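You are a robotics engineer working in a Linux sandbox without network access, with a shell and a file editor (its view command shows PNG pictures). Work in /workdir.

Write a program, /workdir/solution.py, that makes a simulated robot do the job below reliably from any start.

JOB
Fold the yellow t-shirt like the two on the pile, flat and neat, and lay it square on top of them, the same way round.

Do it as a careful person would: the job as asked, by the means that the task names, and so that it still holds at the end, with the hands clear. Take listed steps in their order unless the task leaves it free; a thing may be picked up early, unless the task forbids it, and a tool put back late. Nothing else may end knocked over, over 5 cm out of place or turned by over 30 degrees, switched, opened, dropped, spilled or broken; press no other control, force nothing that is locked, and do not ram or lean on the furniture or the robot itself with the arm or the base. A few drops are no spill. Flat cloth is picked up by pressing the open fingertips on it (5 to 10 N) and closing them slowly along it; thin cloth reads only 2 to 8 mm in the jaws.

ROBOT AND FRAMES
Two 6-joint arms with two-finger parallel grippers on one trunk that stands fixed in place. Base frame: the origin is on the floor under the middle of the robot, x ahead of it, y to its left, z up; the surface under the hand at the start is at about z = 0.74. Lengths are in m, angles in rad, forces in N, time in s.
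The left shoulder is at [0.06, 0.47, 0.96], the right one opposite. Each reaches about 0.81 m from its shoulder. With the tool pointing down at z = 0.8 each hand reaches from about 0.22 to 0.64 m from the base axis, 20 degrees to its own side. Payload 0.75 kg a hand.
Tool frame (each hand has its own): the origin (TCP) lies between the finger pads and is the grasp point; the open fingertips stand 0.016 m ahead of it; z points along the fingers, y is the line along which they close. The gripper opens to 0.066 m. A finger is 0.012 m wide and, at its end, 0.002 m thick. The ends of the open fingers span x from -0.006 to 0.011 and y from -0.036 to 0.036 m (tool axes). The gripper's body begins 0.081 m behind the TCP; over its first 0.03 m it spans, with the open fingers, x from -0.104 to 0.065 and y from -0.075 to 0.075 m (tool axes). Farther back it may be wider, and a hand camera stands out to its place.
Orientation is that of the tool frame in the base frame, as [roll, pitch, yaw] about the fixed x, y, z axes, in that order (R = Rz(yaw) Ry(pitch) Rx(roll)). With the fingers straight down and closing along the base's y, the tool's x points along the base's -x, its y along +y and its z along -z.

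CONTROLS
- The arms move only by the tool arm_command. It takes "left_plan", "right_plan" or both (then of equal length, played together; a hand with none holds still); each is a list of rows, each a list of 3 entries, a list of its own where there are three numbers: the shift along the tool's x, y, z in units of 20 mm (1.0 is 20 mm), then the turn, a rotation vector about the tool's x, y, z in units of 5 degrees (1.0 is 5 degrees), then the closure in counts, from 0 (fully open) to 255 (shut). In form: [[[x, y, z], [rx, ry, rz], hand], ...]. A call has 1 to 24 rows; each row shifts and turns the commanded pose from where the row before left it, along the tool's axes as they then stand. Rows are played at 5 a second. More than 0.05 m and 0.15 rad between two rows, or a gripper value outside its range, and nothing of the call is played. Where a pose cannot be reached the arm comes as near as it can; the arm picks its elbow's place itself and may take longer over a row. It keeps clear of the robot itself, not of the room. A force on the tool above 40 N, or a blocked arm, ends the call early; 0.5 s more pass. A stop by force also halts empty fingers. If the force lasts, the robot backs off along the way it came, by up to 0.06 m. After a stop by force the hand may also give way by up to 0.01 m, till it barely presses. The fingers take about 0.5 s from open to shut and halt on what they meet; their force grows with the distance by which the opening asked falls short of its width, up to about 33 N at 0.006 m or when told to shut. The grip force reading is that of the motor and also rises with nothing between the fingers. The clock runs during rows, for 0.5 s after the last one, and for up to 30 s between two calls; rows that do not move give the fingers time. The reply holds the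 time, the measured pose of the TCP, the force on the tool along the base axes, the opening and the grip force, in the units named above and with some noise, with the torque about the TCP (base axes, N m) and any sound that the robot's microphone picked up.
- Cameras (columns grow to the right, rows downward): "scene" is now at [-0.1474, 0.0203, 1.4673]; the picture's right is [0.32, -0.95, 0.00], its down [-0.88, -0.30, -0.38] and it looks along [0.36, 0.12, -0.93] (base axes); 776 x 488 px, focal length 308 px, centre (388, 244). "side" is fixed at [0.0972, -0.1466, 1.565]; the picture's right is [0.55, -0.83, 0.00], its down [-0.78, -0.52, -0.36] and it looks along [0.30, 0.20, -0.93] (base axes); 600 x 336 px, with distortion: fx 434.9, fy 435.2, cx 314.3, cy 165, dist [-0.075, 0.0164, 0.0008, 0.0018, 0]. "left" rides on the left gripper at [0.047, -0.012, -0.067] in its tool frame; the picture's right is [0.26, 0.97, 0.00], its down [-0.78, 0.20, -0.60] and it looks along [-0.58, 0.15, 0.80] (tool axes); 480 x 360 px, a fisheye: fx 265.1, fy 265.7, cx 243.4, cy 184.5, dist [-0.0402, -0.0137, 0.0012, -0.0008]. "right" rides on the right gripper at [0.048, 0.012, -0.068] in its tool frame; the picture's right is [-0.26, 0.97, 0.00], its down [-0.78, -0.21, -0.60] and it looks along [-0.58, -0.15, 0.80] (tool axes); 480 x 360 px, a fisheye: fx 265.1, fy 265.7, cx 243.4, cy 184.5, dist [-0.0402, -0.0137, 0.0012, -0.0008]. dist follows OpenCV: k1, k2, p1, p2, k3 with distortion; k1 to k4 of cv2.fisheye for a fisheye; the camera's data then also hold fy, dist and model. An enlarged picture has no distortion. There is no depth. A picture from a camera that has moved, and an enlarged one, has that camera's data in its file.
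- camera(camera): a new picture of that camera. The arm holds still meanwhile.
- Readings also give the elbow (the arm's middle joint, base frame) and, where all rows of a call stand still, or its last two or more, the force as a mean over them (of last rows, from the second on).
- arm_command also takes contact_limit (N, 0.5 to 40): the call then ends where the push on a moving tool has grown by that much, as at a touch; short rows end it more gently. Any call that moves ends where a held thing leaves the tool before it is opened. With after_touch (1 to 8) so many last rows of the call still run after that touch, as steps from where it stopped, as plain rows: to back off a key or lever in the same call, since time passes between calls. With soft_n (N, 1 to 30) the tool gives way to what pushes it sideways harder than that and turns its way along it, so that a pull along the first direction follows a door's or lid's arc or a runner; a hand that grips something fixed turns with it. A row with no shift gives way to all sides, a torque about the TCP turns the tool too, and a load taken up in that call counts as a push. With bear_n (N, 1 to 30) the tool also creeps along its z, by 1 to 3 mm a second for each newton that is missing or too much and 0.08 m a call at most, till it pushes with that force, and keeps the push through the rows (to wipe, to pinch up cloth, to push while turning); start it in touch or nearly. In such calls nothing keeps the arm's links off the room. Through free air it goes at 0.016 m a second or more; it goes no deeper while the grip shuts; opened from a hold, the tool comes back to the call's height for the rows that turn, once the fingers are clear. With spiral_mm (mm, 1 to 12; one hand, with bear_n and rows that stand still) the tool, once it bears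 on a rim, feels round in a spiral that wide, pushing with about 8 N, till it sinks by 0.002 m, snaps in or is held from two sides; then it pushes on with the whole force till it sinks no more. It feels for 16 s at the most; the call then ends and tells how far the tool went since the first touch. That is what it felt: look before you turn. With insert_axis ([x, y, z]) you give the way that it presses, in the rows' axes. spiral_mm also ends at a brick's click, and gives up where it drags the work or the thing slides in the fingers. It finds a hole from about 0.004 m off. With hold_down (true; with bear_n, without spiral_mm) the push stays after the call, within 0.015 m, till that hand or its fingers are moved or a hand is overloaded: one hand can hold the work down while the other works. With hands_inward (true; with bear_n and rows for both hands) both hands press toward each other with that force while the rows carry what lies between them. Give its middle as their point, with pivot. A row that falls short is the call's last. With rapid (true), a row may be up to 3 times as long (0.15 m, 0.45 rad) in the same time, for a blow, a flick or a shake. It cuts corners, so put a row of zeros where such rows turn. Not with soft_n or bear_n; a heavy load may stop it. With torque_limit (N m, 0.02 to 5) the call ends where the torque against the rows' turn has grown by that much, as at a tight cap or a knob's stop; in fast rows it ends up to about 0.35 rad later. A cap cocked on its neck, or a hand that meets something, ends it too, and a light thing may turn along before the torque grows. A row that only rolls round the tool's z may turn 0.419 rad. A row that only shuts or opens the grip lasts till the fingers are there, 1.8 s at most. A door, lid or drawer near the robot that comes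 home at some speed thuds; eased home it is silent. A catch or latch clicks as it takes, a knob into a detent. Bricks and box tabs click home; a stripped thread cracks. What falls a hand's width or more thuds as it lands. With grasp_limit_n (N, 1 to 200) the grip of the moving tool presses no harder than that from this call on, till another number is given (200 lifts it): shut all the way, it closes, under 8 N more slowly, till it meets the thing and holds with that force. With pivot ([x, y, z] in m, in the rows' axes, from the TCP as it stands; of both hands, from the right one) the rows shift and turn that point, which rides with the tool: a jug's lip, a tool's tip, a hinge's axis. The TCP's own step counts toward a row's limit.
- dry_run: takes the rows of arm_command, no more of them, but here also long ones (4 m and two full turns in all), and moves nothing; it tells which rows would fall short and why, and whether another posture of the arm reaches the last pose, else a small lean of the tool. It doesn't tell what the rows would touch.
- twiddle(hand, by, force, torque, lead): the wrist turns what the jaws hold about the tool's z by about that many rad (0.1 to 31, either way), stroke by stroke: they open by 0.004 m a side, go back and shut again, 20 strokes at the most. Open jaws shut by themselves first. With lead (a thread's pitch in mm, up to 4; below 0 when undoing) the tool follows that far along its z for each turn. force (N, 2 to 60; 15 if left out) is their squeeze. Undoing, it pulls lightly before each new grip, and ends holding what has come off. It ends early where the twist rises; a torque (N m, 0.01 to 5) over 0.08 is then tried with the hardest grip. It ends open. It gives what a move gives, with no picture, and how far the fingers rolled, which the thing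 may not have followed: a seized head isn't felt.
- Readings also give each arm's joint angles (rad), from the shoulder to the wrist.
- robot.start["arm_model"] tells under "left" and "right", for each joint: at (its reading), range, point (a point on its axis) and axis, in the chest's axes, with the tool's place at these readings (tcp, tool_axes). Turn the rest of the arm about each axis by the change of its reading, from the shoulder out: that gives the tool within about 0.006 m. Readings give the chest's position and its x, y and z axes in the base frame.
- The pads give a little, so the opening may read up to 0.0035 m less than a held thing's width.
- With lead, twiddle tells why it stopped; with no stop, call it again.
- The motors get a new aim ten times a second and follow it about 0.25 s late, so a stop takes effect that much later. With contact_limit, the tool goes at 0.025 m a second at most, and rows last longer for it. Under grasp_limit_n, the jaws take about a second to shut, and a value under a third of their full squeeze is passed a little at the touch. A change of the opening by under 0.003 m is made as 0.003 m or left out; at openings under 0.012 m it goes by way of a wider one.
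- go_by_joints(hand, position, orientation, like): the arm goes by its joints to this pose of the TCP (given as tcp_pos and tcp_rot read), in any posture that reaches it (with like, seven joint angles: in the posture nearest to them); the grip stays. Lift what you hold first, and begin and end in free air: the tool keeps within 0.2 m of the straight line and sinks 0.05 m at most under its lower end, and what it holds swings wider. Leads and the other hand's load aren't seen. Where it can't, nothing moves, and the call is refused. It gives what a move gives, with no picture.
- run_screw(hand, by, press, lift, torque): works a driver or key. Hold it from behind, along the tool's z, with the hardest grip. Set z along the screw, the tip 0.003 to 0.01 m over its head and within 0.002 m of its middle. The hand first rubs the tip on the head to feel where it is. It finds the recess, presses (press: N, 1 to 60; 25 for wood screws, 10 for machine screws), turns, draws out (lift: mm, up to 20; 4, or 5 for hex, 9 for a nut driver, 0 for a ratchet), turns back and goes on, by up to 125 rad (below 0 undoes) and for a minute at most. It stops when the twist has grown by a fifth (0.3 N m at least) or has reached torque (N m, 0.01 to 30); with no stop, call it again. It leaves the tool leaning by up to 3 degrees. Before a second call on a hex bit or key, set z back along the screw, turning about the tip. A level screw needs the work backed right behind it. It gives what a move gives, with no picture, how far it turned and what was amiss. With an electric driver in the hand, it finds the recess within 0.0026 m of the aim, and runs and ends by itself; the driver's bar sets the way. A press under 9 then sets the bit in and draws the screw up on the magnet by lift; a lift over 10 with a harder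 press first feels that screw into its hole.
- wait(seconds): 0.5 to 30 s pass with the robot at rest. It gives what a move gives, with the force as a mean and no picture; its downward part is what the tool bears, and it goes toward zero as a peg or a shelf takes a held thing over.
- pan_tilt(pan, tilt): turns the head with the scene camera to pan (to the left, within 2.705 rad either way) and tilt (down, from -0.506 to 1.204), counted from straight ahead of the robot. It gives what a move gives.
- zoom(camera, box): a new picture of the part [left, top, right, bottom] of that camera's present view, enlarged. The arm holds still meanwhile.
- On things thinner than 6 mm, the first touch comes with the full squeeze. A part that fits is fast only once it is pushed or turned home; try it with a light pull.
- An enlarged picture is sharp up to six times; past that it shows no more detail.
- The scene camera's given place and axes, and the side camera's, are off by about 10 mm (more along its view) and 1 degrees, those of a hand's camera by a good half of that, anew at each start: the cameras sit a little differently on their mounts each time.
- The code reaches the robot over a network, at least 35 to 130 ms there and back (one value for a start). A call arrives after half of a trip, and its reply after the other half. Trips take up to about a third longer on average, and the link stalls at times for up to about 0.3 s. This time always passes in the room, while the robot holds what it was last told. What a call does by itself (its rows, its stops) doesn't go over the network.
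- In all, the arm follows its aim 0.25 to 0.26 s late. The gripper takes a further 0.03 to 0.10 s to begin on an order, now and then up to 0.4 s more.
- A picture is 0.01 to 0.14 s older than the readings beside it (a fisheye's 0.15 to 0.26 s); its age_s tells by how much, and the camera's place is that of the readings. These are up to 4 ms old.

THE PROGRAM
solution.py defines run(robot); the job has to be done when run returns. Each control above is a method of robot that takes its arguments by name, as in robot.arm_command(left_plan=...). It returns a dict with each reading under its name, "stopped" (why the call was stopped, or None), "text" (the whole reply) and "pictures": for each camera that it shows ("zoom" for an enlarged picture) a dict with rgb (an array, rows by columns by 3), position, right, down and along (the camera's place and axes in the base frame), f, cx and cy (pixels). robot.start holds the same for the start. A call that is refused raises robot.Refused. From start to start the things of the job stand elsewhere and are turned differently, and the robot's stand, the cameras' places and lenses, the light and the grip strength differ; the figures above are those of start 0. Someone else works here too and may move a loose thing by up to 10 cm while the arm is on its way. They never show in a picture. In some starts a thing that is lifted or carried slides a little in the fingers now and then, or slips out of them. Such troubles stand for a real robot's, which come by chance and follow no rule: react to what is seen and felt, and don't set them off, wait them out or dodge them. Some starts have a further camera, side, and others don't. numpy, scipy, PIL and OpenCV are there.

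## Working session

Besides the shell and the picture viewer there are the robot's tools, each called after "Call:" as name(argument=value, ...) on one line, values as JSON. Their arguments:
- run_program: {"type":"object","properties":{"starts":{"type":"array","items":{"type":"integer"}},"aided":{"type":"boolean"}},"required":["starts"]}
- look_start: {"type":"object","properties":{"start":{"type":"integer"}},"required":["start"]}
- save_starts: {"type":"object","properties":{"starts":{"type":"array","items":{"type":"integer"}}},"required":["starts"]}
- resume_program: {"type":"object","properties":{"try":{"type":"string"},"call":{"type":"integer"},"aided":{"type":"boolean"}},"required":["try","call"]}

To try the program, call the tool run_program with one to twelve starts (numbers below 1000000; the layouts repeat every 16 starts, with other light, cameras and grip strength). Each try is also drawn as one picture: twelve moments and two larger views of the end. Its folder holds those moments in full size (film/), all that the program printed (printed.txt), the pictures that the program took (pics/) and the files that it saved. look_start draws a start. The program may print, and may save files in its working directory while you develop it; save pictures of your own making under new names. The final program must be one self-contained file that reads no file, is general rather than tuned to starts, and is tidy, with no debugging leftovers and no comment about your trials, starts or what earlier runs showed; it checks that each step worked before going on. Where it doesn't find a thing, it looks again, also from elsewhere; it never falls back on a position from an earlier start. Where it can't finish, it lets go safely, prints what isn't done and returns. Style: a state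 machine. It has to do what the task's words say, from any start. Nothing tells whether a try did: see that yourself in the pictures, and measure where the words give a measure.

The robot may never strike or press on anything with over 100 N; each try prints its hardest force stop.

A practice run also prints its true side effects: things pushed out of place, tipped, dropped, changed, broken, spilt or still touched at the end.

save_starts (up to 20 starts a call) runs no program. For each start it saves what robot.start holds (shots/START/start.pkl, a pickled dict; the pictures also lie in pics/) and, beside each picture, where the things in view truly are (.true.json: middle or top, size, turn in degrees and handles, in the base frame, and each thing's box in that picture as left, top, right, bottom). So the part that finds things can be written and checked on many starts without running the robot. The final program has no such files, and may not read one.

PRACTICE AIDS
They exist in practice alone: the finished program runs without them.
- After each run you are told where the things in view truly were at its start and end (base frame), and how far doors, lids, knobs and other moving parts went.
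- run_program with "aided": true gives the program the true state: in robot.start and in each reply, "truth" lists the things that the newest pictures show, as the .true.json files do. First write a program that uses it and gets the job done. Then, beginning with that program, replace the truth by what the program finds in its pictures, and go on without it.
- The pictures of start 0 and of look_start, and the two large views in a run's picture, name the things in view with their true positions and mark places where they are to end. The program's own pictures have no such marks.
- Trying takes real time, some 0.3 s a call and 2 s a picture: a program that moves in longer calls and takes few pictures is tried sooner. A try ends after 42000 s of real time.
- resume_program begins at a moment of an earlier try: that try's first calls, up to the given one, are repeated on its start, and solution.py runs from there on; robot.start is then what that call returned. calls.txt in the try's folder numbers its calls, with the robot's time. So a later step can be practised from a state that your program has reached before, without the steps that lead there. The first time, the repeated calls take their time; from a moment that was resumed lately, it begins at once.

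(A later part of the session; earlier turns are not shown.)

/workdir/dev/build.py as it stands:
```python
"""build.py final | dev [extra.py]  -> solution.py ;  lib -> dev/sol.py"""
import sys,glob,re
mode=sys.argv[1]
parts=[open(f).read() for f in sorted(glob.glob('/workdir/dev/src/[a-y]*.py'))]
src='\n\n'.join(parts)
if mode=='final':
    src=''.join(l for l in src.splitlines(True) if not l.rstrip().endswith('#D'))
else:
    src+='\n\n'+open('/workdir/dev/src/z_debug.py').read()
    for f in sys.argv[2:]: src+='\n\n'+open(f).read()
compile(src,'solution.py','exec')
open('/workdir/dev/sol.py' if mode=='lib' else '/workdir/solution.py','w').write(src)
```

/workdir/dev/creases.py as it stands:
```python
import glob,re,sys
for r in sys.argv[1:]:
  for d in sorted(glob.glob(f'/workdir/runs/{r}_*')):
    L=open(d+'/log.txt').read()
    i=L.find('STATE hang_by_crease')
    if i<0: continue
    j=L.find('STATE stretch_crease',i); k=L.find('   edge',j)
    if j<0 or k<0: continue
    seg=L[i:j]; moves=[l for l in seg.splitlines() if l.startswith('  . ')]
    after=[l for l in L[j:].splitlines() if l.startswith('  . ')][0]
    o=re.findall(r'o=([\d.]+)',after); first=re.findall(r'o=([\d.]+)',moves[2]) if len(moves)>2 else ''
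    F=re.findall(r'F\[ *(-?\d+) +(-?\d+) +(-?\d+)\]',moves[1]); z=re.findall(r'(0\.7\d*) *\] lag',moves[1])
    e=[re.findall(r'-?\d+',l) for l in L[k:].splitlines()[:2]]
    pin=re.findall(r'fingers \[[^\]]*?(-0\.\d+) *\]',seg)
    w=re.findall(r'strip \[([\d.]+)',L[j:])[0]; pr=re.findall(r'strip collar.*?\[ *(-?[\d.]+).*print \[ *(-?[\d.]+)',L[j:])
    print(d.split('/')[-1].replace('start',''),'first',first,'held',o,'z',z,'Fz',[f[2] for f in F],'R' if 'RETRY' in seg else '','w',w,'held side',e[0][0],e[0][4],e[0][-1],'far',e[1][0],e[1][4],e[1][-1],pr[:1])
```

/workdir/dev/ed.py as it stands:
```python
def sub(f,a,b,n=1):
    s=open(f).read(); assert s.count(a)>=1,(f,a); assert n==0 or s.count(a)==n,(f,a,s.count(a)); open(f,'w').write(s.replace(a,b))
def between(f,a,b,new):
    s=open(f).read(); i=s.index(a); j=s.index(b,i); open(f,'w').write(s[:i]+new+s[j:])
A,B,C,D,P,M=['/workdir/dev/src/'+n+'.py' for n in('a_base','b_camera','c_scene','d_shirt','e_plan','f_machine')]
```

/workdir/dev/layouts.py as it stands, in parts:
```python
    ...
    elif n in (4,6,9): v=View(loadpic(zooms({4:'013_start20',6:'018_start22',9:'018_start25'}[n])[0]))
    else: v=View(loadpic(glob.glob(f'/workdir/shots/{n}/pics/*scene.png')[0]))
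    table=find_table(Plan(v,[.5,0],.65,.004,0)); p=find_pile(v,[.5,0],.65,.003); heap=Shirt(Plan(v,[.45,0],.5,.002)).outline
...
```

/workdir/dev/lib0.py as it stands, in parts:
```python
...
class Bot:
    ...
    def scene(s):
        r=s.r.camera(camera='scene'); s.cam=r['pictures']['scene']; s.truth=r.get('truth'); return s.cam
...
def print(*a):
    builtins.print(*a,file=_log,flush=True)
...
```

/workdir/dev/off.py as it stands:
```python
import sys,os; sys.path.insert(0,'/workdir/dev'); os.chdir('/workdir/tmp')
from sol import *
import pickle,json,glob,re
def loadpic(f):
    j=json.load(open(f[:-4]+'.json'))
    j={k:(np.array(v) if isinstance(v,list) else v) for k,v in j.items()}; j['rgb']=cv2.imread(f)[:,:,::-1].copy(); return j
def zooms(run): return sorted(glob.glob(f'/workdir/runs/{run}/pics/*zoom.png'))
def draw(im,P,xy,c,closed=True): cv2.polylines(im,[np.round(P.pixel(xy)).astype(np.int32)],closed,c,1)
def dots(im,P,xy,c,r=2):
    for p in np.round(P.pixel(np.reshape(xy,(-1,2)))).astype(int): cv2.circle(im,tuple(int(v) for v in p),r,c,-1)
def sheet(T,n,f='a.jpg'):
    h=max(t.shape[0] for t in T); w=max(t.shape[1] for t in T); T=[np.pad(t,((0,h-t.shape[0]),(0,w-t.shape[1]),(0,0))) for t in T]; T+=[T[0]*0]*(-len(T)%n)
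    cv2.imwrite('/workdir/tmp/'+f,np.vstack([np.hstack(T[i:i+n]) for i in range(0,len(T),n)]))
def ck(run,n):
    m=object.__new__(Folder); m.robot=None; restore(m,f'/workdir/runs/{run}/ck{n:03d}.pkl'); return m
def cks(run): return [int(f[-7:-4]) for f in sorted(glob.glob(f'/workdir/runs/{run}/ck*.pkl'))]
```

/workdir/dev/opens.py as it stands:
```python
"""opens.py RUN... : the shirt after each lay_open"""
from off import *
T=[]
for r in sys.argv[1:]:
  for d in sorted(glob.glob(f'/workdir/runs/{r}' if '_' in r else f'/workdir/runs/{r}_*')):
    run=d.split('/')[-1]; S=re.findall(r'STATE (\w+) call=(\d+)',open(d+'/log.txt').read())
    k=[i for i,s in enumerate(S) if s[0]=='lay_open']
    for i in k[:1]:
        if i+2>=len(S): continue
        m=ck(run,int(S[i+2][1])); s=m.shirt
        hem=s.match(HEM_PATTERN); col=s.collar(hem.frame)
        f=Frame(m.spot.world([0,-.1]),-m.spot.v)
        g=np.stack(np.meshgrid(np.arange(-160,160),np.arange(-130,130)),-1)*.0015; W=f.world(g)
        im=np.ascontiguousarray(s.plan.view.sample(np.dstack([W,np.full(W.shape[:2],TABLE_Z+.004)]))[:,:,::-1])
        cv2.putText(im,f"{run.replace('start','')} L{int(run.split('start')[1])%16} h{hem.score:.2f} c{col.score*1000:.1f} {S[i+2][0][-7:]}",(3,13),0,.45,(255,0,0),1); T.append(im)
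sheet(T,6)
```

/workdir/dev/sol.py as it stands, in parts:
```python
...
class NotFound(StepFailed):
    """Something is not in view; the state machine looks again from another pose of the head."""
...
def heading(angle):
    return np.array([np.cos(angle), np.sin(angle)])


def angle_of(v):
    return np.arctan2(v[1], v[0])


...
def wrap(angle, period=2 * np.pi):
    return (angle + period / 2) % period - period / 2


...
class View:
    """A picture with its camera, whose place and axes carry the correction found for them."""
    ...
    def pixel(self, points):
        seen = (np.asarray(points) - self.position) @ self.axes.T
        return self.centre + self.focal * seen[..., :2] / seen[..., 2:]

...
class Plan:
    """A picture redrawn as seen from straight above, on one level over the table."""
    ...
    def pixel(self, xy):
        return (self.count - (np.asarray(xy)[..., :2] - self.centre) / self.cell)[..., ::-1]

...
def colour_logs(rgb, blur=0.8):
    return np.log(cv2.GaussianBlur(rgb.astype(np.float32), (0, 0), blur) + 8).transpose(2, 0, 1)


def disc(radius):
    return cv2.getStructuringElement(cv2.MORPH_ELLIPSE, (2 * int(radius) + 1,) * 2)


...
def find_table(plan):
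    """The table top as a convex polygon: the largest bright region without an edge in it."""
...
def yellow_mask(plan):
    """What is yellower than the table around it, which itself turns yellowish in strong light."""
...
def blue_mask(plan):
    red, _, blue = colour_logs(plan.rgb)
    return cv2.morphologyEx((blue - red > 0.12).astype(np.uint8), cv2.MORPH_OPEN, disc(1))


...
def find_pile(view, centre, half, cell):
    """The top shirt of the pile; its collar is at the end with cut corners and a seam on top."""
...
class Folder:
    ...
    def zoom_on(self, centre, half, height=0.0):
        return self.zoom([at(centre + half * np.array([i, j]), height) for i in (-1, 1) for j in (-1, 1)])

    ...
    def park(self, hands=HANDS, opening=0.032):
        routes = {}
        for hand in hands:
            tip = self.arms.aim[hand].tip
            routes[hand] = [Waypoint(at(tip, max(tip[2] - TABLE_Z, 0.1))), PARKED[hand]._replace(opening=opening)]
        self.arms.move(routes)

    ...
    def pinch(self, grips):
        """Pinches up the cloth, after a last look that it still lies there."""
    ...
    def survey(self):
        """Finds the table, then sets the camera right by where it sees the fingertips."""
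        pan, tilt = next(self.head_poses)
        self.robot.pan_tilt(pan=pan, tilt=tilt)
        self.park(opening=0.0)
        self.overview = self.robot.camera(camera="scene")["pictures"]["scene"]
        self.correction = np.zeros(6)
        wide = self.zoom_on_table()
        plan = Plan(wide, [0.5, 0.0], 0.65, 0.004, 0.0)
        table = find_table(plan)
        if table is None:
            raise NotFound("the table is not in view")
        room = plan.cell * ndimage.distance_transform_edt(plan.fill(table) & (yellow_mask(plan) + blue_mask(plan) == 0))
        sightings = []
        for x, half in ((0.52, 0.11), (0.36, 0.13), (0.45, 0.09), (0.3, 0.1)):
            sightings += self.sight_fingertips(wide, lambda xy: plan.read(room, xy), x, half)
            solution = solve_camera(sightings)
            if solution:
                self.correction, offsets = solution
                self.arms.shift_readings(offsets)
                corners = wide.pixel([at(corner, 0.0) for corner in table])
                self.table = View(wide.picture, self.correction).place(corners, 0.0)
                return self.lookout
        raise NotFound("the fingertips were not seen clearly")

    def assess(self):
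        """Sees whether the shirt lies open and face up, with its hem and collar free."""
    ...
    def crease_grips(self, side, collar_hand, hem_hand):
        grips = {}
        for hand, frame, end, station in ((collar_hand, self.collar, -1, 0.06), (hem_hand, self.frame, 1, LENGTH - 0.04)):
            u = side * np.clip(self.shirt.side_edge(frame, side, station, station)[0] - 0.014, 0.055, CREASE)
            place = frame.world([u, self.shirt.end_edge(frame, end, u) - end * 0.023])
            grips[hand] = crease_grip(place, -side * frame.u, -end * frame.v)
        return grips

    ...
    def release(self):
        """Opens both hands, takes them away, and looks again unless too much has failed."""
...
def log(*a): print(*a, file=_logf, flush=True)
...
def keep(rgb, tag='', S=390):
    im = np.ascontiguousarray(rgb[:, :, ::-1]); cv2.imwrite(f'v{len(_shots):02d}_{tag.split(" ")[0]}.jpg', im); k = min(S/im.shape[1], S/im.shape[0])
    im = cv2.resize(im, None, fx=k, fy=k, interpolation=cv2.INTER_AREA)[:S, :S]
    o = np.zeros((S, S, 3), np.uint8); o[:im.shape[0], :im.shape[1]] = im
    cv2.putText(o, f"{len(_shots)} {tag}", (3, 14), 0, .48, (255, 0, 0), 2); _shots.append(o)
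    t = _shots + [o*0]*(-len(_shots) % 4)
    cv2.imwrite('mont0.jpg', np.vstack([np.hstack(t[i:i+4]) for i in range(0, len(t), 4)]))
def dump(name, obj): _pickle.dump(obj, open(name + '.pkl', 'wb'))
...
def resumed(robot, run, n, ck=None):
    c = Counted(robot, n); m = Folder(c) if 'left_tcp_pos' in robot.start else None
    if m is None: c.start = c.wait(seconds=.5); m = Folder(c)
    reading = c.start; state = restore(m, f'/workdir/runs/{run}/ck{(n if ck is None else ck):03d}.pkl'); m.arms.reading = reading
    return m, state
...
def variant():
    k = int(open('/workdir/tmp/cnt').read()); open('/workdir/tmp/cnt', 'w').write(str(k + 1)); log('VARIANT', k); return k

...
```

View /workdir/tmp/a.jpg

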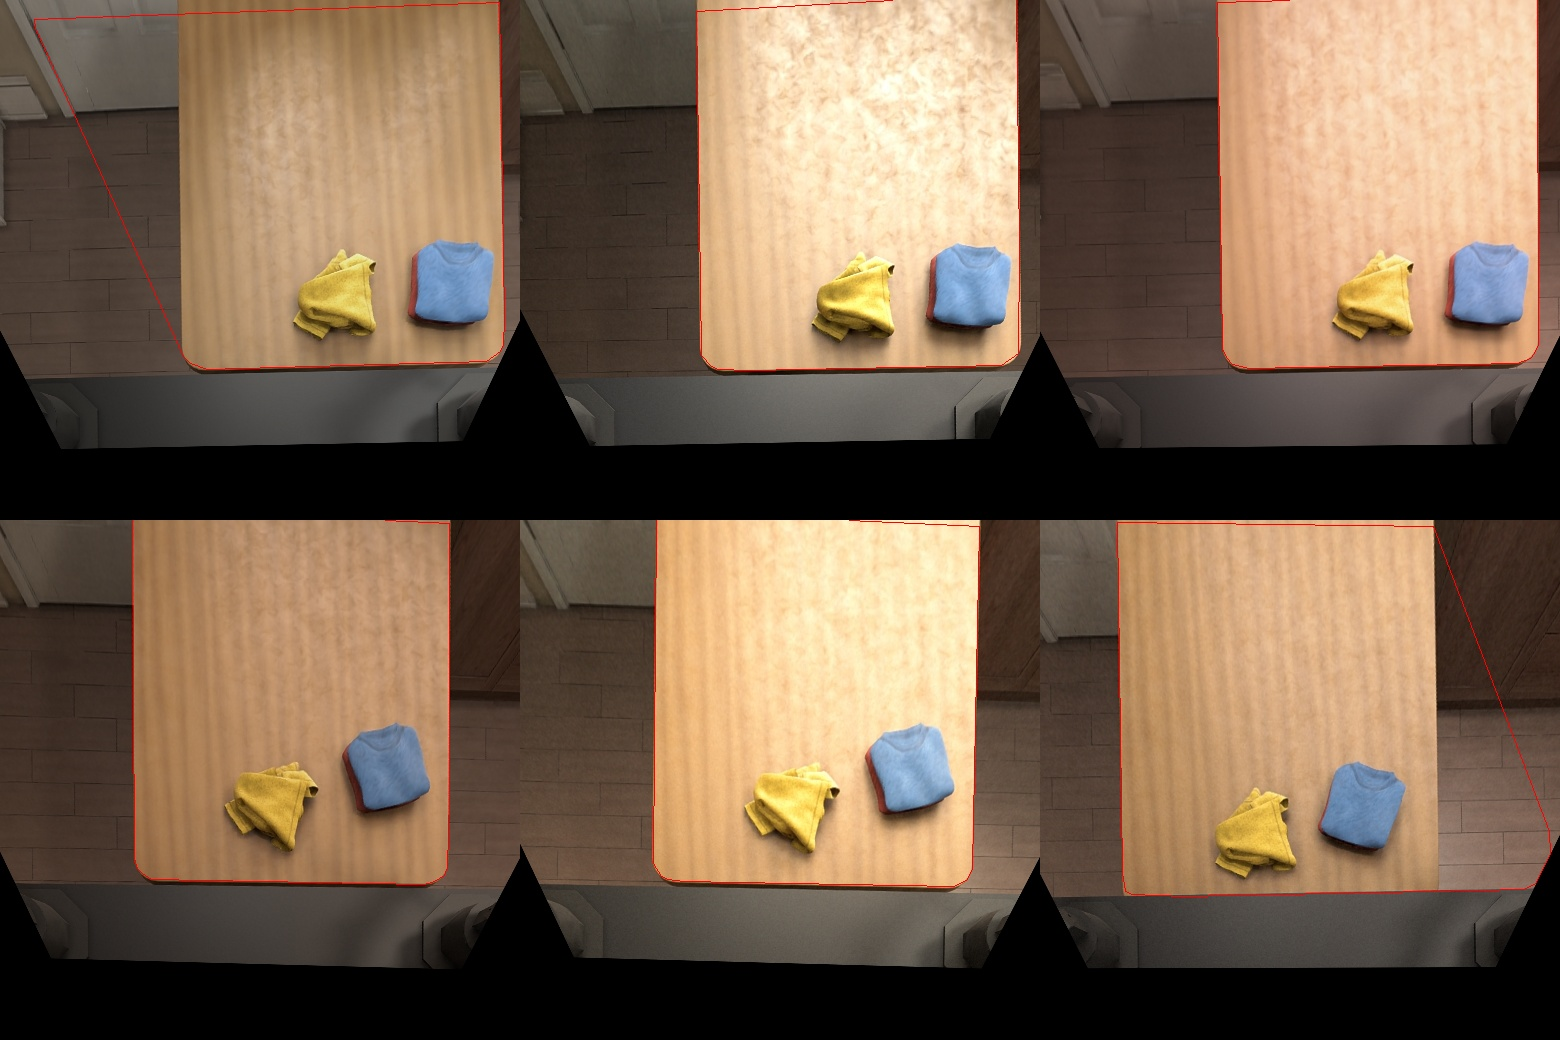

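```bash
cd /workdir/dev; python3 - <<'EOF'
from off import *
D={}
for d in sorted(glob.glob('../runs/*_start*')):
    run=d.split('/')[-1]; n=int(run.split('start')[1].split('_')[0]) if run.split('start')[1].split('_')[0].isdigit() else None
    if n is None or n in D or not os.path.exists(d+'/ck000.pkl') or not zooms(run): continue
    v=View(loadpic(zooms(run)[0]))
    if v.focal>520: continue
    D[n]=Plan(v,[.5,0],.65,.004,0).rgb
print(len(D),sorted(D))
S={}
for n in range(100,140):
    v=View(loadpic(glob.glob(f'/workdir/shots/{n}/pics/*scene.png')[0])); S[n+1600]=Plan(v,[.5,0],.65,.004,0).rgb
pickle.dump((D,S),open('tables.pkl','wb'))
T=[]
for n in sorted(D,key=lambda n:(n%16,n)):
    P=object.__new__(Plan); P.centre=np.array([.5,0]); P.cell=.004; P.count=162; st=(162-np.arange(324))*.004; P.xy=np.stack(np.meshgrid(.5+st,st,indexing='ij'),-1); P.rgb=D[n]
    t=find_table(P); im=np.ascontiguousarray(P.rgb[:,:,::-1])
    if t is not None: cv2.polylines(im,[np.round(P.pixel(t)).astype(np.int32)],True,(0,0,255),2)
    im=cv2.resize(im[:260],None,fx=.5,fy=.5,interpolation=cv2.INTER_AREA); cv2.putText(im,str(n),(3,12),0,.4,(0,255,255),1); T.append(im)
sheet(T,12)
EOF
```

```text
87 [3, 5, 6, 9, 11, 13, 16, 19, 20, 22, 24, 25, 29, 30, 32, 35, 41, 45, 47, 49, 50, 53, 54, 55, 56, 57, 59, 60, 64, 66, 67, 68, 69, 70, 71, 72, 73, 75, 77, 78, 79, 80, 81, 82, 83, 85, 87, 89, 91, 92, 94, 96, 97, 98, 99, 100, 101, 103, 105, 107, 108, 109, 110, 111, 112, 113, 114, 115, 116, 117, 118, 119, 120, 121, 122, 123, 124, 125, 126, 127, 128, 129, 130, 131, 134, 135, 136]
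```

View /workdir/tmp/a.jpg

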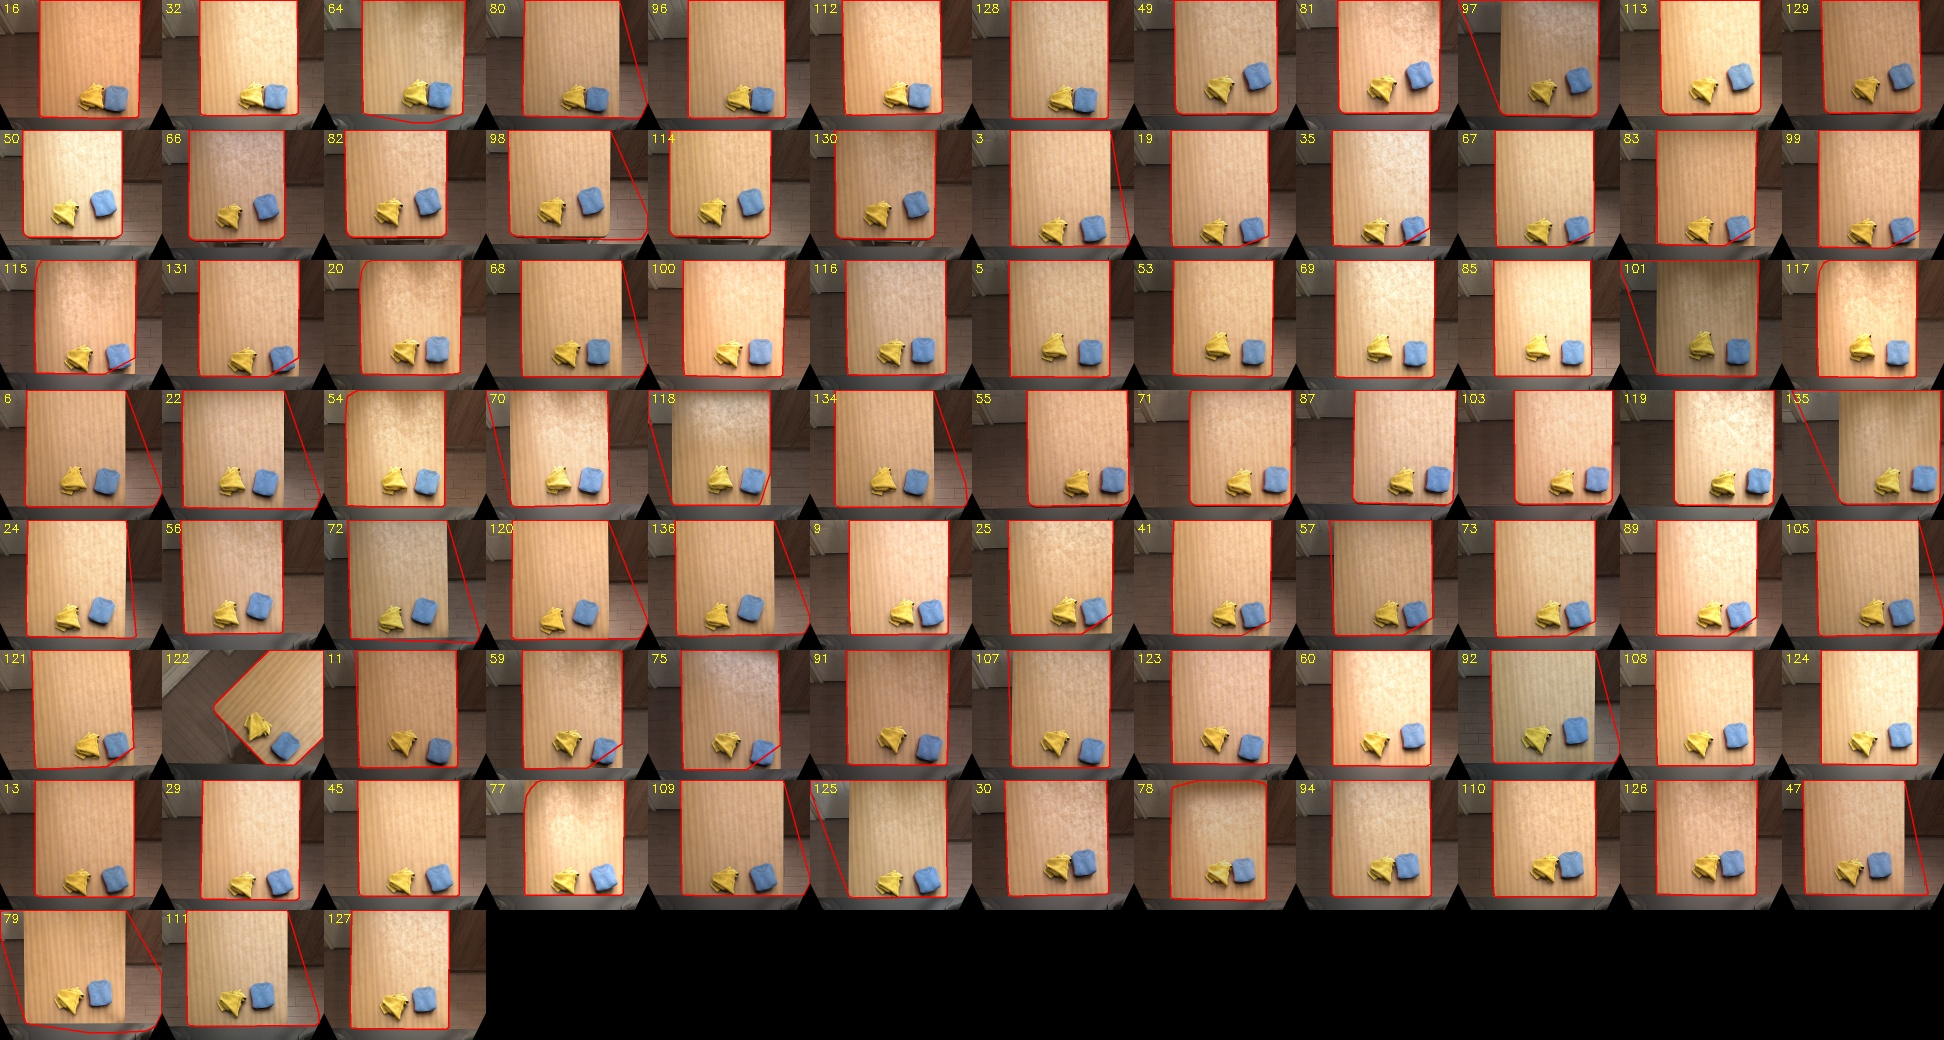

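```bash
cd /workdir/dev; python3 - <<'EOF'
import sys; sys.path.insert(0,'/workdir/dev')
from ed import *
between(C,'def find_table(plan):','def yellow_mask(plan):','''def find_table(plan):
    """The table top's corners: on each of its four sides, the longest straight edge at which its light wood ends."""
    _, green, blue = colour_logs(plan.rgb, 1.2)
    fall = np.dstack(np.gradient(3 * green - 2 * blue))
    steep = np.linalg.norm(fall, axis=-1)
    plain = ndimage.binary_erosion(plan.rgb.any(-1) & (blue_mask(plan) == 0), disc(4))
    edge = plain & (steep > 0.06) & (green > np.percentile(green, 75) - 0.8)
    things = plan.xy[blue_mask(plan) * ndimage.binary_opening(green > np.percentile(green, 50), disc(1)) > 0]
    if not len(things):
        return None
    inside = np.median(things, axis=0)
    points, facing = plan.xy[edge] - inside, angle_of(fall[edge].T)
    turns, marks = np.radians(np.arange(0, 360)), np.arange(0.05, 1.2, plan.cell)
    votes = np.array([np.histogram(points[np.abs(wrap(facing - turn)) < 0.3] @ heading(turn), marks)[0] for turn in turns])
    votes = ndimage.convolve1d(votes, [1, 2, 2, 1], axis=1)
    first = votes.max(1).reshape(4, 90).sum(0).argmax()
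    sides = []
    for near in (first + 90 * np.arange(4)[:, None] + np.arange(-3, 4)) % 360:
        turn = near[votes[near].max(1).argmax()]
        is_seen = votes[turn].max() * plan.cell > 1.0
        sides.append((heading(turns[turn]), marks[votes[turn].argmax() + 1] if is_seen else marks[-1]))
    corners = [np.linalg.solve(*map(np.array, zip(side, other))) for side, other in zip(sides, sides[1:] + sides[:1])]
    return inside + np.array(corners)


''')
EOF
python3 build.py lib x_par.py; cat > tables.py <<'EOF'
from off import *
import time
D,S=pickle.load(open('tables.pkl','rb')); 
if len(sys.argv)>1: D=S
T=[]
for n in sorted(D,key=lambda n:(n%16,n)):
    P=object.__new__(Plan); P.centre=np.array([.5,0]); P.cell=.004; P.count=162; st=(162-np.arange(324))*.004; P.xy=np.stack(np.meshgrid(.5+st,st,indexing='ij'),-1); P.rgb=D[n]
    t0=time.time(); t=find_table(P); im=np.ascontiguousarray(P.rgb[:,:,::-1])
    if t is not None: cv2.polylines(im,[np.round(P.pixel(t)).astype(np.int32)],True,(0,0,255),2)
    im=cv2.resize(im[:260],None,fx=.5,fy=.5,interpolation=cv2.INTER_AREA); cv2.putText(im,str(n),(3,12),0,.4,(0,255,255),1); T.append(im)
print(time.time()-t0)
sheet(T,12)
EOF
python3 tables.py
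```

```text
0.047365665435791016
```

View /workdir/tmp/a.jpg

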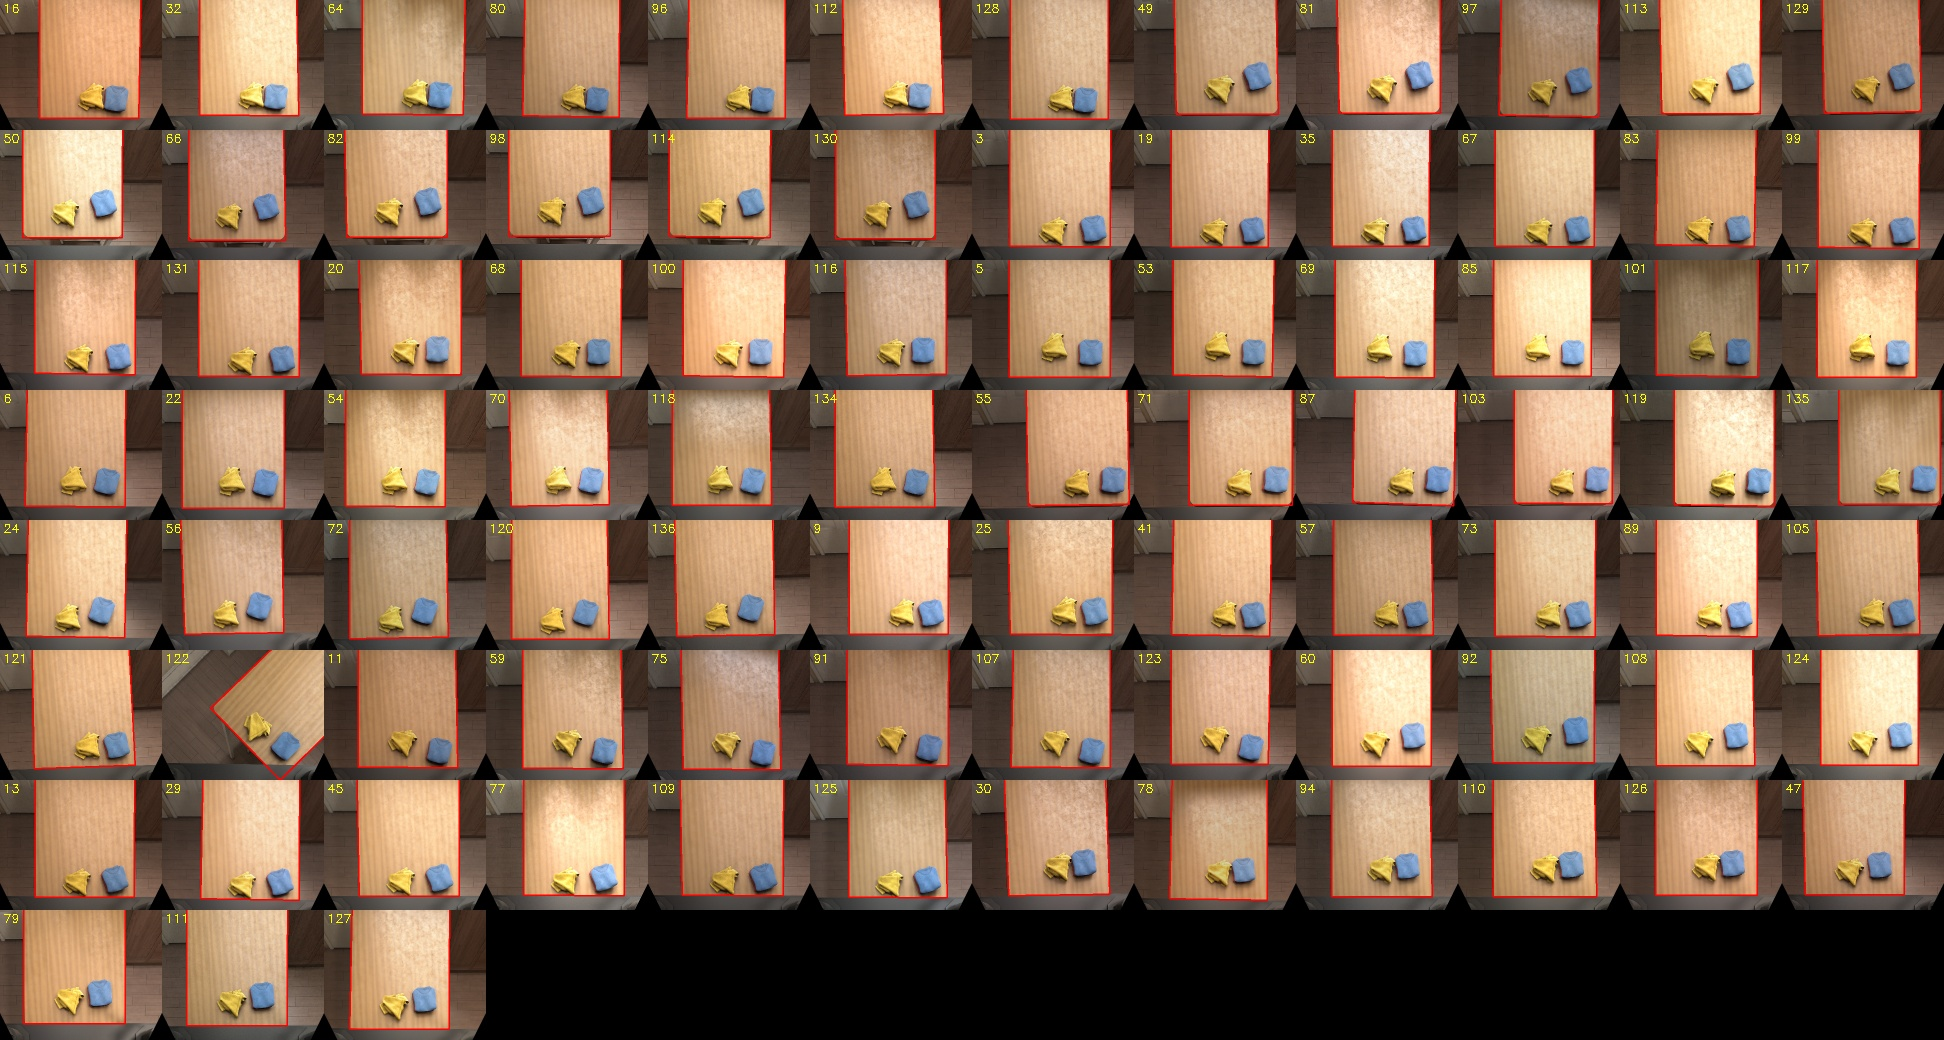

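```bash
cd /workdir/dev
python3 - <<'EOF'
import sys; sys.path.insert(0,'/workdir/dev')
from ed import *
between(C,'def find_table(plan):','def yellow_mask(plan):','''def find_table(plan, inside):
    """The corners of the table around a point: each side is the longest straight edge at which light wood ends."""
    _, green, blue = colour_logs(plan.rgb, 1.2)
    fall = np.dstack(np.gradient(3 * green - 2 * blue))
    edge = (np.linalg.norm(fall, axis=-1) > 0.06) & (green > np.percentile(green, 75) - 0.8)
    edge &= ndimage.binary_erosion(plan.rgb.any(-1) & (blue_mask(plan) == 0), disc(4))
    points, facing = plan.xy[edge] - inside, angle_of(fall[edge].T)
    turns, marks = np.radians(np.arange(360)), np.arange(0.05, 1.2, plan.cell)
    votes = [np.histogram(points[np.abs(wrap(facing - turn)) < 0.3] @ heading(turn), marks)[0] for turn in turns]
    votes = ndimage.convolve1d(votes, [1, 2, 2, 1], axis=1)
    first = votes.max(1).reshape(4, 90).sum(0).argmax()
    normals, distances = [], []
    for near in (first + 90 * np.arange(4)[:, None] + np.arange(-3, 4)) % 360:
        best = near[votes[near].max(1).argmax()]
        normals.append(heading(turns[best]))
        distances.append(marks[votes[best].argmax() + 1 if votes[best].max() * plan.cell > 1.0 else -1])
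    return inside + [np.linalg.solve([normals[i - 1], normals[i]], [distances[i - 1], distances[i]]) for i in range(4)]


''')
sub(M,'''        table = find_table(plan)
        if table is None:
            raise NotFound("the table is not in view")
''','''        pile = find_pile(wide, [0.5, 0.0], 0.65, 0.003)
        if not pile:
            raise NotFound("the pile is not in view")
        table = find_table(plan, pile.frame.origin)
''')
EOF
cat > x_e.py <<'EOF'
def run(robot):
    k=variant(); G=globals()
    try:
        m,s=resumed(robot,'042_start129',30)
        grips=m.crease_grips(1,'left','right')
        if k==0: G['PRESS']=.016
        if k==1: grips['left']=grips['left']._replace(roll=.07)
        if k==2: grips['left']=grips['left']._replace(roll=-.07)
        if k==3: grips['left']=grips['left']._replace(width=.03,lead=0.)
        m.arms.holds=lambda *a:True
        m.pinch(grips)
        m.park(['right']) if 0 else None
        keep(m.zoom_on(grips['left'].meet,.1).rgb,'held')
        m.state_name='x'; m.release(); m.assess()
    except Exception:
        import traceback; log(traceback.format_exc())
EOF
echo 0 > ../tmp/cnt; python3 build.py dev x_par.py x_e.py
```

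```text
(no output)
```

Call:
resume_program(try="042_start129", call=30)

```text
start 129: the program ran to its end; ended at 49 s after 11 calls; force stops 0; side effects: none; picture: runs/043_start129/film.png
truly, at the start (base frame, m): yellow t-shirt middle [0.421, -0.038, 0.763], its own corners (two of the hem, then the upper outer ends) [[0.33, -0.032, 0.742], [0.38, -0.108, 0.755], [0.449, -0.139, 0.752], [0.416, 0.069, 0.741]], the middle of its top edge [0.514, -0.101, 0.755], 23% lying open; folded blue t-shirt middle [0.505, -0.319, 0.77], turned -74.0 degrees; folded red t-shirt middle [0.509, -0.309, 0.75], turned -77.0 degrees
truly, at the end (base frame, m): yellow t-shirt middle [0.472, 0.075, 0.747], its own corners (two of the hem, then the upper outer ends) [[0.306, 0.222, 0.742], [0.318, -0.073, 0.749], [0.481, -0.137, 0.747], [0.488, 0.278, 0.745]], the middle of its top edge [0.593, 0.068, 0.742], 72% lying open; folded blue t-shirt middle [0.505, -0.319, 0.77], turned -74.0 degrees; folded red t-shirt middle [0.509, -0.309, 0.75], turned -77.0 degrees
```

Call:
resume_program(try="042_start129", call=30)

```text
start 129: the program ran to its end; ended at 49 s after 11 calls; force stops 0; side effects: none; picture: runs/044_start129/film.png
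truly, at the start (base frame, m): yellow t-shirt middle [0.421, -0.038, 0.763], its own corners (two of the hem, then the upper outer ends) [[0.33, -0.032, 0.742], [0.38, -0.108, 0.755], [0.449, -0.139, 0.752], [0.416, 0.069, 0.741]], the middle of its top edge [0.514, -0.101, 0.755], 23% lying open; folded blue t-shirt middle [0.505, -0.319, 0.77], turned -74.0 degrees; folded red t-shirt middle [0.509, -0.309, 0.75], turned -77.0 degrees
truly, at the end (base frame, m): yellow t-shirt middle [0.472, 0.075, 0.747], its own corners (two of the hem, then the upper outer ends) [[0.306, 0.222, 0.742], [0.318, -0.073, 0.749], [0.481, -0.137, 0.747], [0.488, 0.278, 0.745]], the middle of its top edge [0.593, 0.068, 0.742], 72% lying open; folded blue t-shirt middle [0.505, -0.319, 0.77], turned -74.0 degrees; folded red t-shirt middle [0.509, -0.309, 0.75], turned -77.0 degrees
```

Call:
resume_program(try="042_start129", call=30)

```text
start 129: the program ran to its end; ended at 49 s after 11 calls; force stops 0; side effects: none; picture: runs/045_start129/film.png
truly, at the start (base frame, m): yellow t-shirt middle [0.421, -0.038, 0.763], its own corners (two of the hem, then the upper outer ends) [[0.33, -0.032, 0.742], [0.38, -0.108, 0.755], [0.449, -0.139, 0.752], [0.416, 0.069, 0.741]], the middle of its top edge [0.514, -0.101, 0.755], 23% lying open; folded blue t-shirt middle [0.505, -0.319, 0.77], turned -74.0 degrees; folded red t-shirt middle [0.509, -0.309, 0.75], turned -77.0 degrees
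truly, at the end (base frame, m): yellow t-shirt middle [0.472, 0.075, 0.747], its own corners (two of the hem, then the upper outer ends) [[0.306, 0.222, 0.742], [0.318, -0.073, 0.749], [0.481, -0.137, 0.747], [0.488, 0.278, 0.745]], the middle of its top edge [0.593, 0.068, 0.742], 72% lying open; folded blue t-shirt middle [0.505, -0.319, 0.77], turned -74.0 degrees; folded red t-shirt middle [0.509, -0.309, 0.75], turned -77.0 degrees
```

Call:
resume_program(try="042_start129", call=30)

```text
start 129: the program ran to its end; ended at 49 s after 11 calls; force stops 0; side effects: none; picture: runs/046_start129/film.png
truly, at the start (base frame, m): yellow t-shirt middle [0.421, -0.038, 0.763], its own corners (two of the hem, then the upper outer ends) [[0.33, -0.032, 0.742], [0.38, -0.108, 0.755], [0.449, -0.139, 0.752], [0.416, 0.069, 0.741]], the middle of its top edge [0.514, -0.101, 0.755], 23% lying open; folded blue t-shirt middle [0.505, -0.319, 0.77], turned -74.0 degrees; folded red t-shirt middle [0.509, -0.309, 0.75], turned -77.0 degrees
truly, at the end (base frame, m): yellow t-shirt middle [0.472, 0.075, 0.747], its own corners (two of the hem, then the upper outer ends) [[0.306, 0.222, 0.742], [0.318, -0.073, 0.749], [0.481, -0.137, 0.747], [0.488, 0.278, 0.745]], the middle of its top edge [0.593, 0.068, 0.742], 72% lying open; folded blue t-shirt middle [0.505, -0.319, 0.77], turned -74.0 degrees; folded red t-shirt middle [0.509, -0.309, 0.75], turned -77.0 degrees
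```

Call:
resume_program(try="042_start129", call=30)

```text
start 129: the program ran to its end; ended at 49 s after 11 calls; force stops 0; side effects: none; picture: runs/047_start129/film.png
truly, at the start (base frame, m): yellow t-shirt middle [0.421, -0.038, 0.763], its own corners (two of the hem, then the upper outer ends) [[0.33, -0.032, 0.742], [0.38, -0.108, 0.755], [0.449, -0.139, 0.752], [0.416, 0.069, 0.741]], the middle of its top edge [0.514, -0.101, 0.755], 23% lying open; folded blue t-shirt middle [0.505, -0.319, 0.77], turned -74.0 degrees; folded red t-shirt middle [0.509, -0.309, 0.75], turned -77.0 degrees
truly, at the end (base frame, m): yellow t-shirt middle [0.472, 0.075, 0.747], its own corners (two of the hem, then the upper outer ends) [[0.306, 0.222, 0.742], [0.318, -0.073, 0.749], [0.481, -0.137, 0.747], [0.488, 0.278, 0.745]], the middle of its top edge [0.593, 0.068, 0.742], 72% lying open; folded blue t-shirt middle [0.505, -0.319, 0.77], turned -74.0 degrees; folded red t-shirt middle [0.509, -0.309, 0.75], turned -77.0 degrees
```

```bash
cd /workdir/dev; python3 - <<'EOF'
from ed import *
sub('x_e.py',"m.arms.holds=lambda *a:True","c=itertools.count(); m.arms.holds=lambda *a:next(c)>1")
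EOF
echo 0 > ../tmp/cnt; python3 build.py dev x_par.py x_e.py
```

```text
(no output)
```

Call:
resume_program(try="042_start129", call=30)

```text
start 129: the program ran to its end; ended at 54 s after 13 calls; force stops 0; side effects: none; picture: runs/048_start129/film.png
truly, at the start (base frame, m): yellow t-shirt middle [0.421, -0.038, 0.763], its own corners (two of the hem, then the upper outer ends) [[0.33, -0.032, 0.742], [0.38, -0.108, 0.755], [0.449, -0.139, 0.752], [0.416, 0.069, 0.741]], the middle of its top edge [0.514, -0.101, 0.755], 23% lying open; folded blue t-shirt middle [0.505, -0.319, 0.77], turned -74.0 degrees; folded red t-shirt middle [0.509, -0.309, 0.75], turned -77.0 degrees
truly, at the end (base frame, m): yellow t-shirt middle [0.469, 0.069, 0.747], its own corners (two of the hem, then the upper outer ends) [[0.286, 0.194, 0.742], [0.311, -0.059, 0.745], [0.505, -0.138, 0.748], [0.473, 0.274, 0.745]], the middle of its top edge [0.598, 0.073, 0.742], 72% lying open; folded blue t-shirt middle [0.505, -0.319, 0.77], turned -74.0 degrees; folded red t-shirt middle [0.509, -0.309, 0.75], turned -77.0 degrees
```

Call:
resume_program(try="042_start129", call=30)

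```text
start 129: the program ran to its end; ended at 53 s after 13 calls; force stops 0; side effects: none; picture: runs/049_start129/film.png
truly, at the start (base frame, m): yellow t-shirt middle [0.421, -0.038, 0.763], its own corners (two of the hem, then the upper outer ends) [[0.33, -0.032, 0.742], [0.38, -0.108, 0.755], [0.449, -0.139, 0.752], [0.416, 0.069, 0.741]], the middle of its top edge [0.514, -0.101, 0.755], 23% lying open; folded blue t-shirt middle [0.505, -0.319, 0.77], turned -74.0 degrees; folded red t-shirt middle [0.509, -0.309, 0.75], turned -77.0 degrees
truly, at the end (base frame, m): yellow t-shirt middle [0.469, 0.067, 0.747], its own corners (two of the hem, then the upper outer ends) [[0.288, 0.194, 0.742], [0.31, -0.054, 0.745], [0.503, -0.14, 0.748], [0.483, 0.271, 0.745]], the middle of its top edge [0.594, 0.063, 0.742], 70% lying open; folded blue t-shirt middle [0.505, -0.319, 0.77], turned -74.0 degrees; folded red t-shirt middle [0.509, -0.309, 0.75], turned -77.0 degrees
```

Call:
resume_program(try="042_start129", call=30)

```text
start 129: the program ran to its end; ended at 54 s after 13 calls; force stops 0; side effects: none; picture: runs/050_start129/film.png
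truly, at the start (base frame, m): yellow t-shirt middle [0.421, -0.038, 0.763], its own corners (two of the hem, then the upper outer ends) [[0.33, -0.032, 0.742], [0.38, -0.108, 0.755], [0.449, -0.139, 0.752], [0.416, 0.069, 0.741]], the middle of its top edge [0.514, -0.101, 0.755], 23% lying open; folded blue t-shirt middle [0.505, -0.319, 0.77], turned -74.0 degrees; folded red t-shirt middle [0.509, -0.309, 0.75], turned -77.0 degrees
truly, at the end (base frame, m): yellow t-shirt middle [0.468, 0.07, 0.747], its own corners (two of the hem, then the upper outer ends) [[0.286, 0.194, 0.742], [0.317, -0.064, 0.75], [0.504, -0.137, 0.749], [0.472, 0.275, 0.745]], the middle of its top edge [0.598, 0.075, 0.742], 72% lying open; folded blue t-shirt middle [0.505, -0.319, 0.77], turned -74.0 degrees; folded red t-shirt middle [0.509, -0.309, 0.75], turned -77.0 degrees
```

Call:
resume_program(try="042_start129", call=30)

```text
start 129: the program ran to its end; ended at 54 s after 13 calls; force stops 0; side effects: none; picture: runs/051_start129/film.png
truly, at the start (base frame, m): yellow t-shirt middle [0.421, -0.038, 0.763], its own corners (two of the hem, then the upper outer ends) [[0.33, -0.032, 0.742], [0.38, -0.108, 0.755], [0.449, -0.139, 0.752], [0.416, 0.069, 0.741]], the middle of its top edge [0.514, -0.101, 0.755], 23% lying open; folded blue t-shirt middle [0.505, -0.319, 0.77], turned -74.0 degrees; folded red t-shirt middle [0.509, -0.309, 0.75], turned -77.0 degrees
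truly, at the end (base frame, m): yellow t-shirt middle [0.468, 0.069, 0.747], its own corners (two of the hem, then the upper outer ends) [[0.286, 0.195, 0.742], [0.32, -0.065, 0.75], [0.497, -0.137, 0.747], [0.474, 0.274, 0.745]], the middle of its top edge [0.597, 0.072, 0.742], 72% lying open; folded blue t-shirt middle [0.505, -0.319, 0.77], turned -74.0 degrees; folded red t-shirt middle [0.509, -0.309, 0.75], turned -77.0 degrees
```

Call:
resume_program(try="042_start129", call=30)

```text
start 129: the program ran to its end; ended at 53 s after 13 calls; force stops 0; side effects: none; picture: runs/052_start129/film.png
truly, at the start (base frame, m): yellow t-shirt middle [0.421, -0.038, 0.763], its own corners (two of the hem, then the upper outer ends) [[0.33, -0.032, 0.742], [0.38, -0.108, 0.755], [0.449, -0.139, 0.752], [0.416, 0.069, 0.741]], the middle of its top edge [0.514, -0.101, 0.755], 23% lying open; folded blue t-shirt middle [0.505, -0.319, 0.77], turned -74.0 degrees; folded red t-shirt middle [0.509, -0.309, 0.75], turned -77.0 degrees
truly, at the end (base frame, m): yellow t-shirt middle [0.468, 0.07, 0.747], its own corners (two of the hem, then the upper outer ends) [[0.285, 0.193, 0.742], [0.311, -0.056, 0.747], [0.504, -0.137, 0.749], [0.472, 0.274, 0.745]], the middle of its top edge [0.597, 0.074, 0.742], 71% lying open; folded blue t-shirt middle [0.505, -0.319, 0.77], turned -74.0 degrees; folded red t-shirt middle [0.509, -0.309, 0.75], turned -77.0 degrees
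```

```bash
cd /workdir; for r in 048 049 050 051 052; do grep -v "pile ends\|pinch\|restated\|truth" runs/${r}_start129/log.txt | cut -c1-200 | sed -n '1p;3,4p;8,20p'; done; cd dev; python3 - <<'EOF'
from off import *
T=[]
for k in (0,1):
  for r in range(48,53): T.append(cv2.resize(cv2.imread(sorted(glob.glob(f'/workdir/runs/0{r}_start129/v0*'))[k]),(380,380 if k else 250)))
sheet(T,5)
EOF
```

```text
VARIANT 0
  . t=42.1 real=21 n=3 l:[ 0.58  -0.002  0.747] lag[ 1 -3  9] F[-6  7  6] o=42.3 r:[0.353 0.01  0.745] lag[ 6 -1  7] F[ -3 -10  10] o=42.2
  . t=44.5 real=54 n=9 l:[ 0.575 -0.003  0.753] lag[ -2   1 -17] F[ 15 -16  -9] o=0.0 r:[0.35  0.001 0.76 ] lag[  3  -4 -10] F[ 5 12 -6] o=4.4
   hem 0.70 area 0.085 print True frame [ 0.487 -0.167] [-0.115  0.993]
VARIANT 1
  . t=42.2 real=20 n=3 l:[ 0.579 -0.001  0.746] lag[ 0 -2  6] F[-10  12   7] o=42.3 r:[0.353 0.01  0.745] lag[ 6 -1  7] F[ -3 -10  10] o=42.2
  . t=44.5 real=52 n=9 l:[ 0.575 -0.003  0.753] lag[ -1   2 -17] F[ 15 -16  -9] o=2.4 r:[0.349 0.002 0.759] lag[  2  -3 -11] F[ 4 12 -6] o=4.3
   hem 0.71 area 0.083 print True frame [ 0.483 -0.171] [-0.098  0.995]
   collar 0.0000 at [-0.021  0.056] [-0.098  0.995]
VARIANT 2
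  . t=42.0 real=19 n=3 l:[ 0.58  -0.002  0.746] lag[ 0 -4 10] F[-11  13   8] o=42.3 r:[0.353 0.01  0.746] lag[ 7 -2  8] F[ -3 -10  10] o=42.2
  . t=45.0 real=66 n=9 l:[ 0.575 -0.001  0.753] lag[ -2   3 -17] F[ 8 -9 -7] o=0.0 r:[0.35  0.002 0.76 ] lag[  3  -5 -10] F[ 4 12 -7] o=3.1
   hem 0.69 area 0.085 print True frame [ 0.489 -0.166] [-0.121  0.993]
VARIANT 3
  . t=42.1 real=21 n=3 l:[ 0.577 -0.007  0.746] lag[ 1 -2  8] F[-10  12   7] o=29.4 r:[0.353 0.011 0.746] lag[ 7 -2  8] F[-3 -9 11] o=42.2
  . t=45.0 real=74 n=9 l:[ 0.572 -0.003  0.753] lag[ -4   1 -17] F[ 10 -11  -7] o=0.0 r:[0.35  0.002 0.76 ] lag[  3  -4 -10] F[ 4 12 -8] o=3.1
   hem 0.70 area 0.085 print True frame [ 0.486 -0.167] [-0.111  0.994]
VARIANT 4
  . t=42.1 real=28 n=3 l:[ 0.58  -0.001  0.747] lag[ 1 -2  9] F[-10  12   8] o=42.3 r:[0.353 0.01  0.745] lag[ 6 -1  7] F[ -3 -10  10] o=42.2
  . t=44.5 real=78 n=9 l:[ 0.575 -0.003  0.754] lag[ -1   2 -16] F[ 15 -16  -9] o=0.0 r:[0.35  0.002 0.76 ] lag[  3  -4 -10] F[ 5 12 -6] o=3.1
   hem 0.70 area 0.085 print True frame [ 0.489 -0.167] [-0.124  0.992]
```

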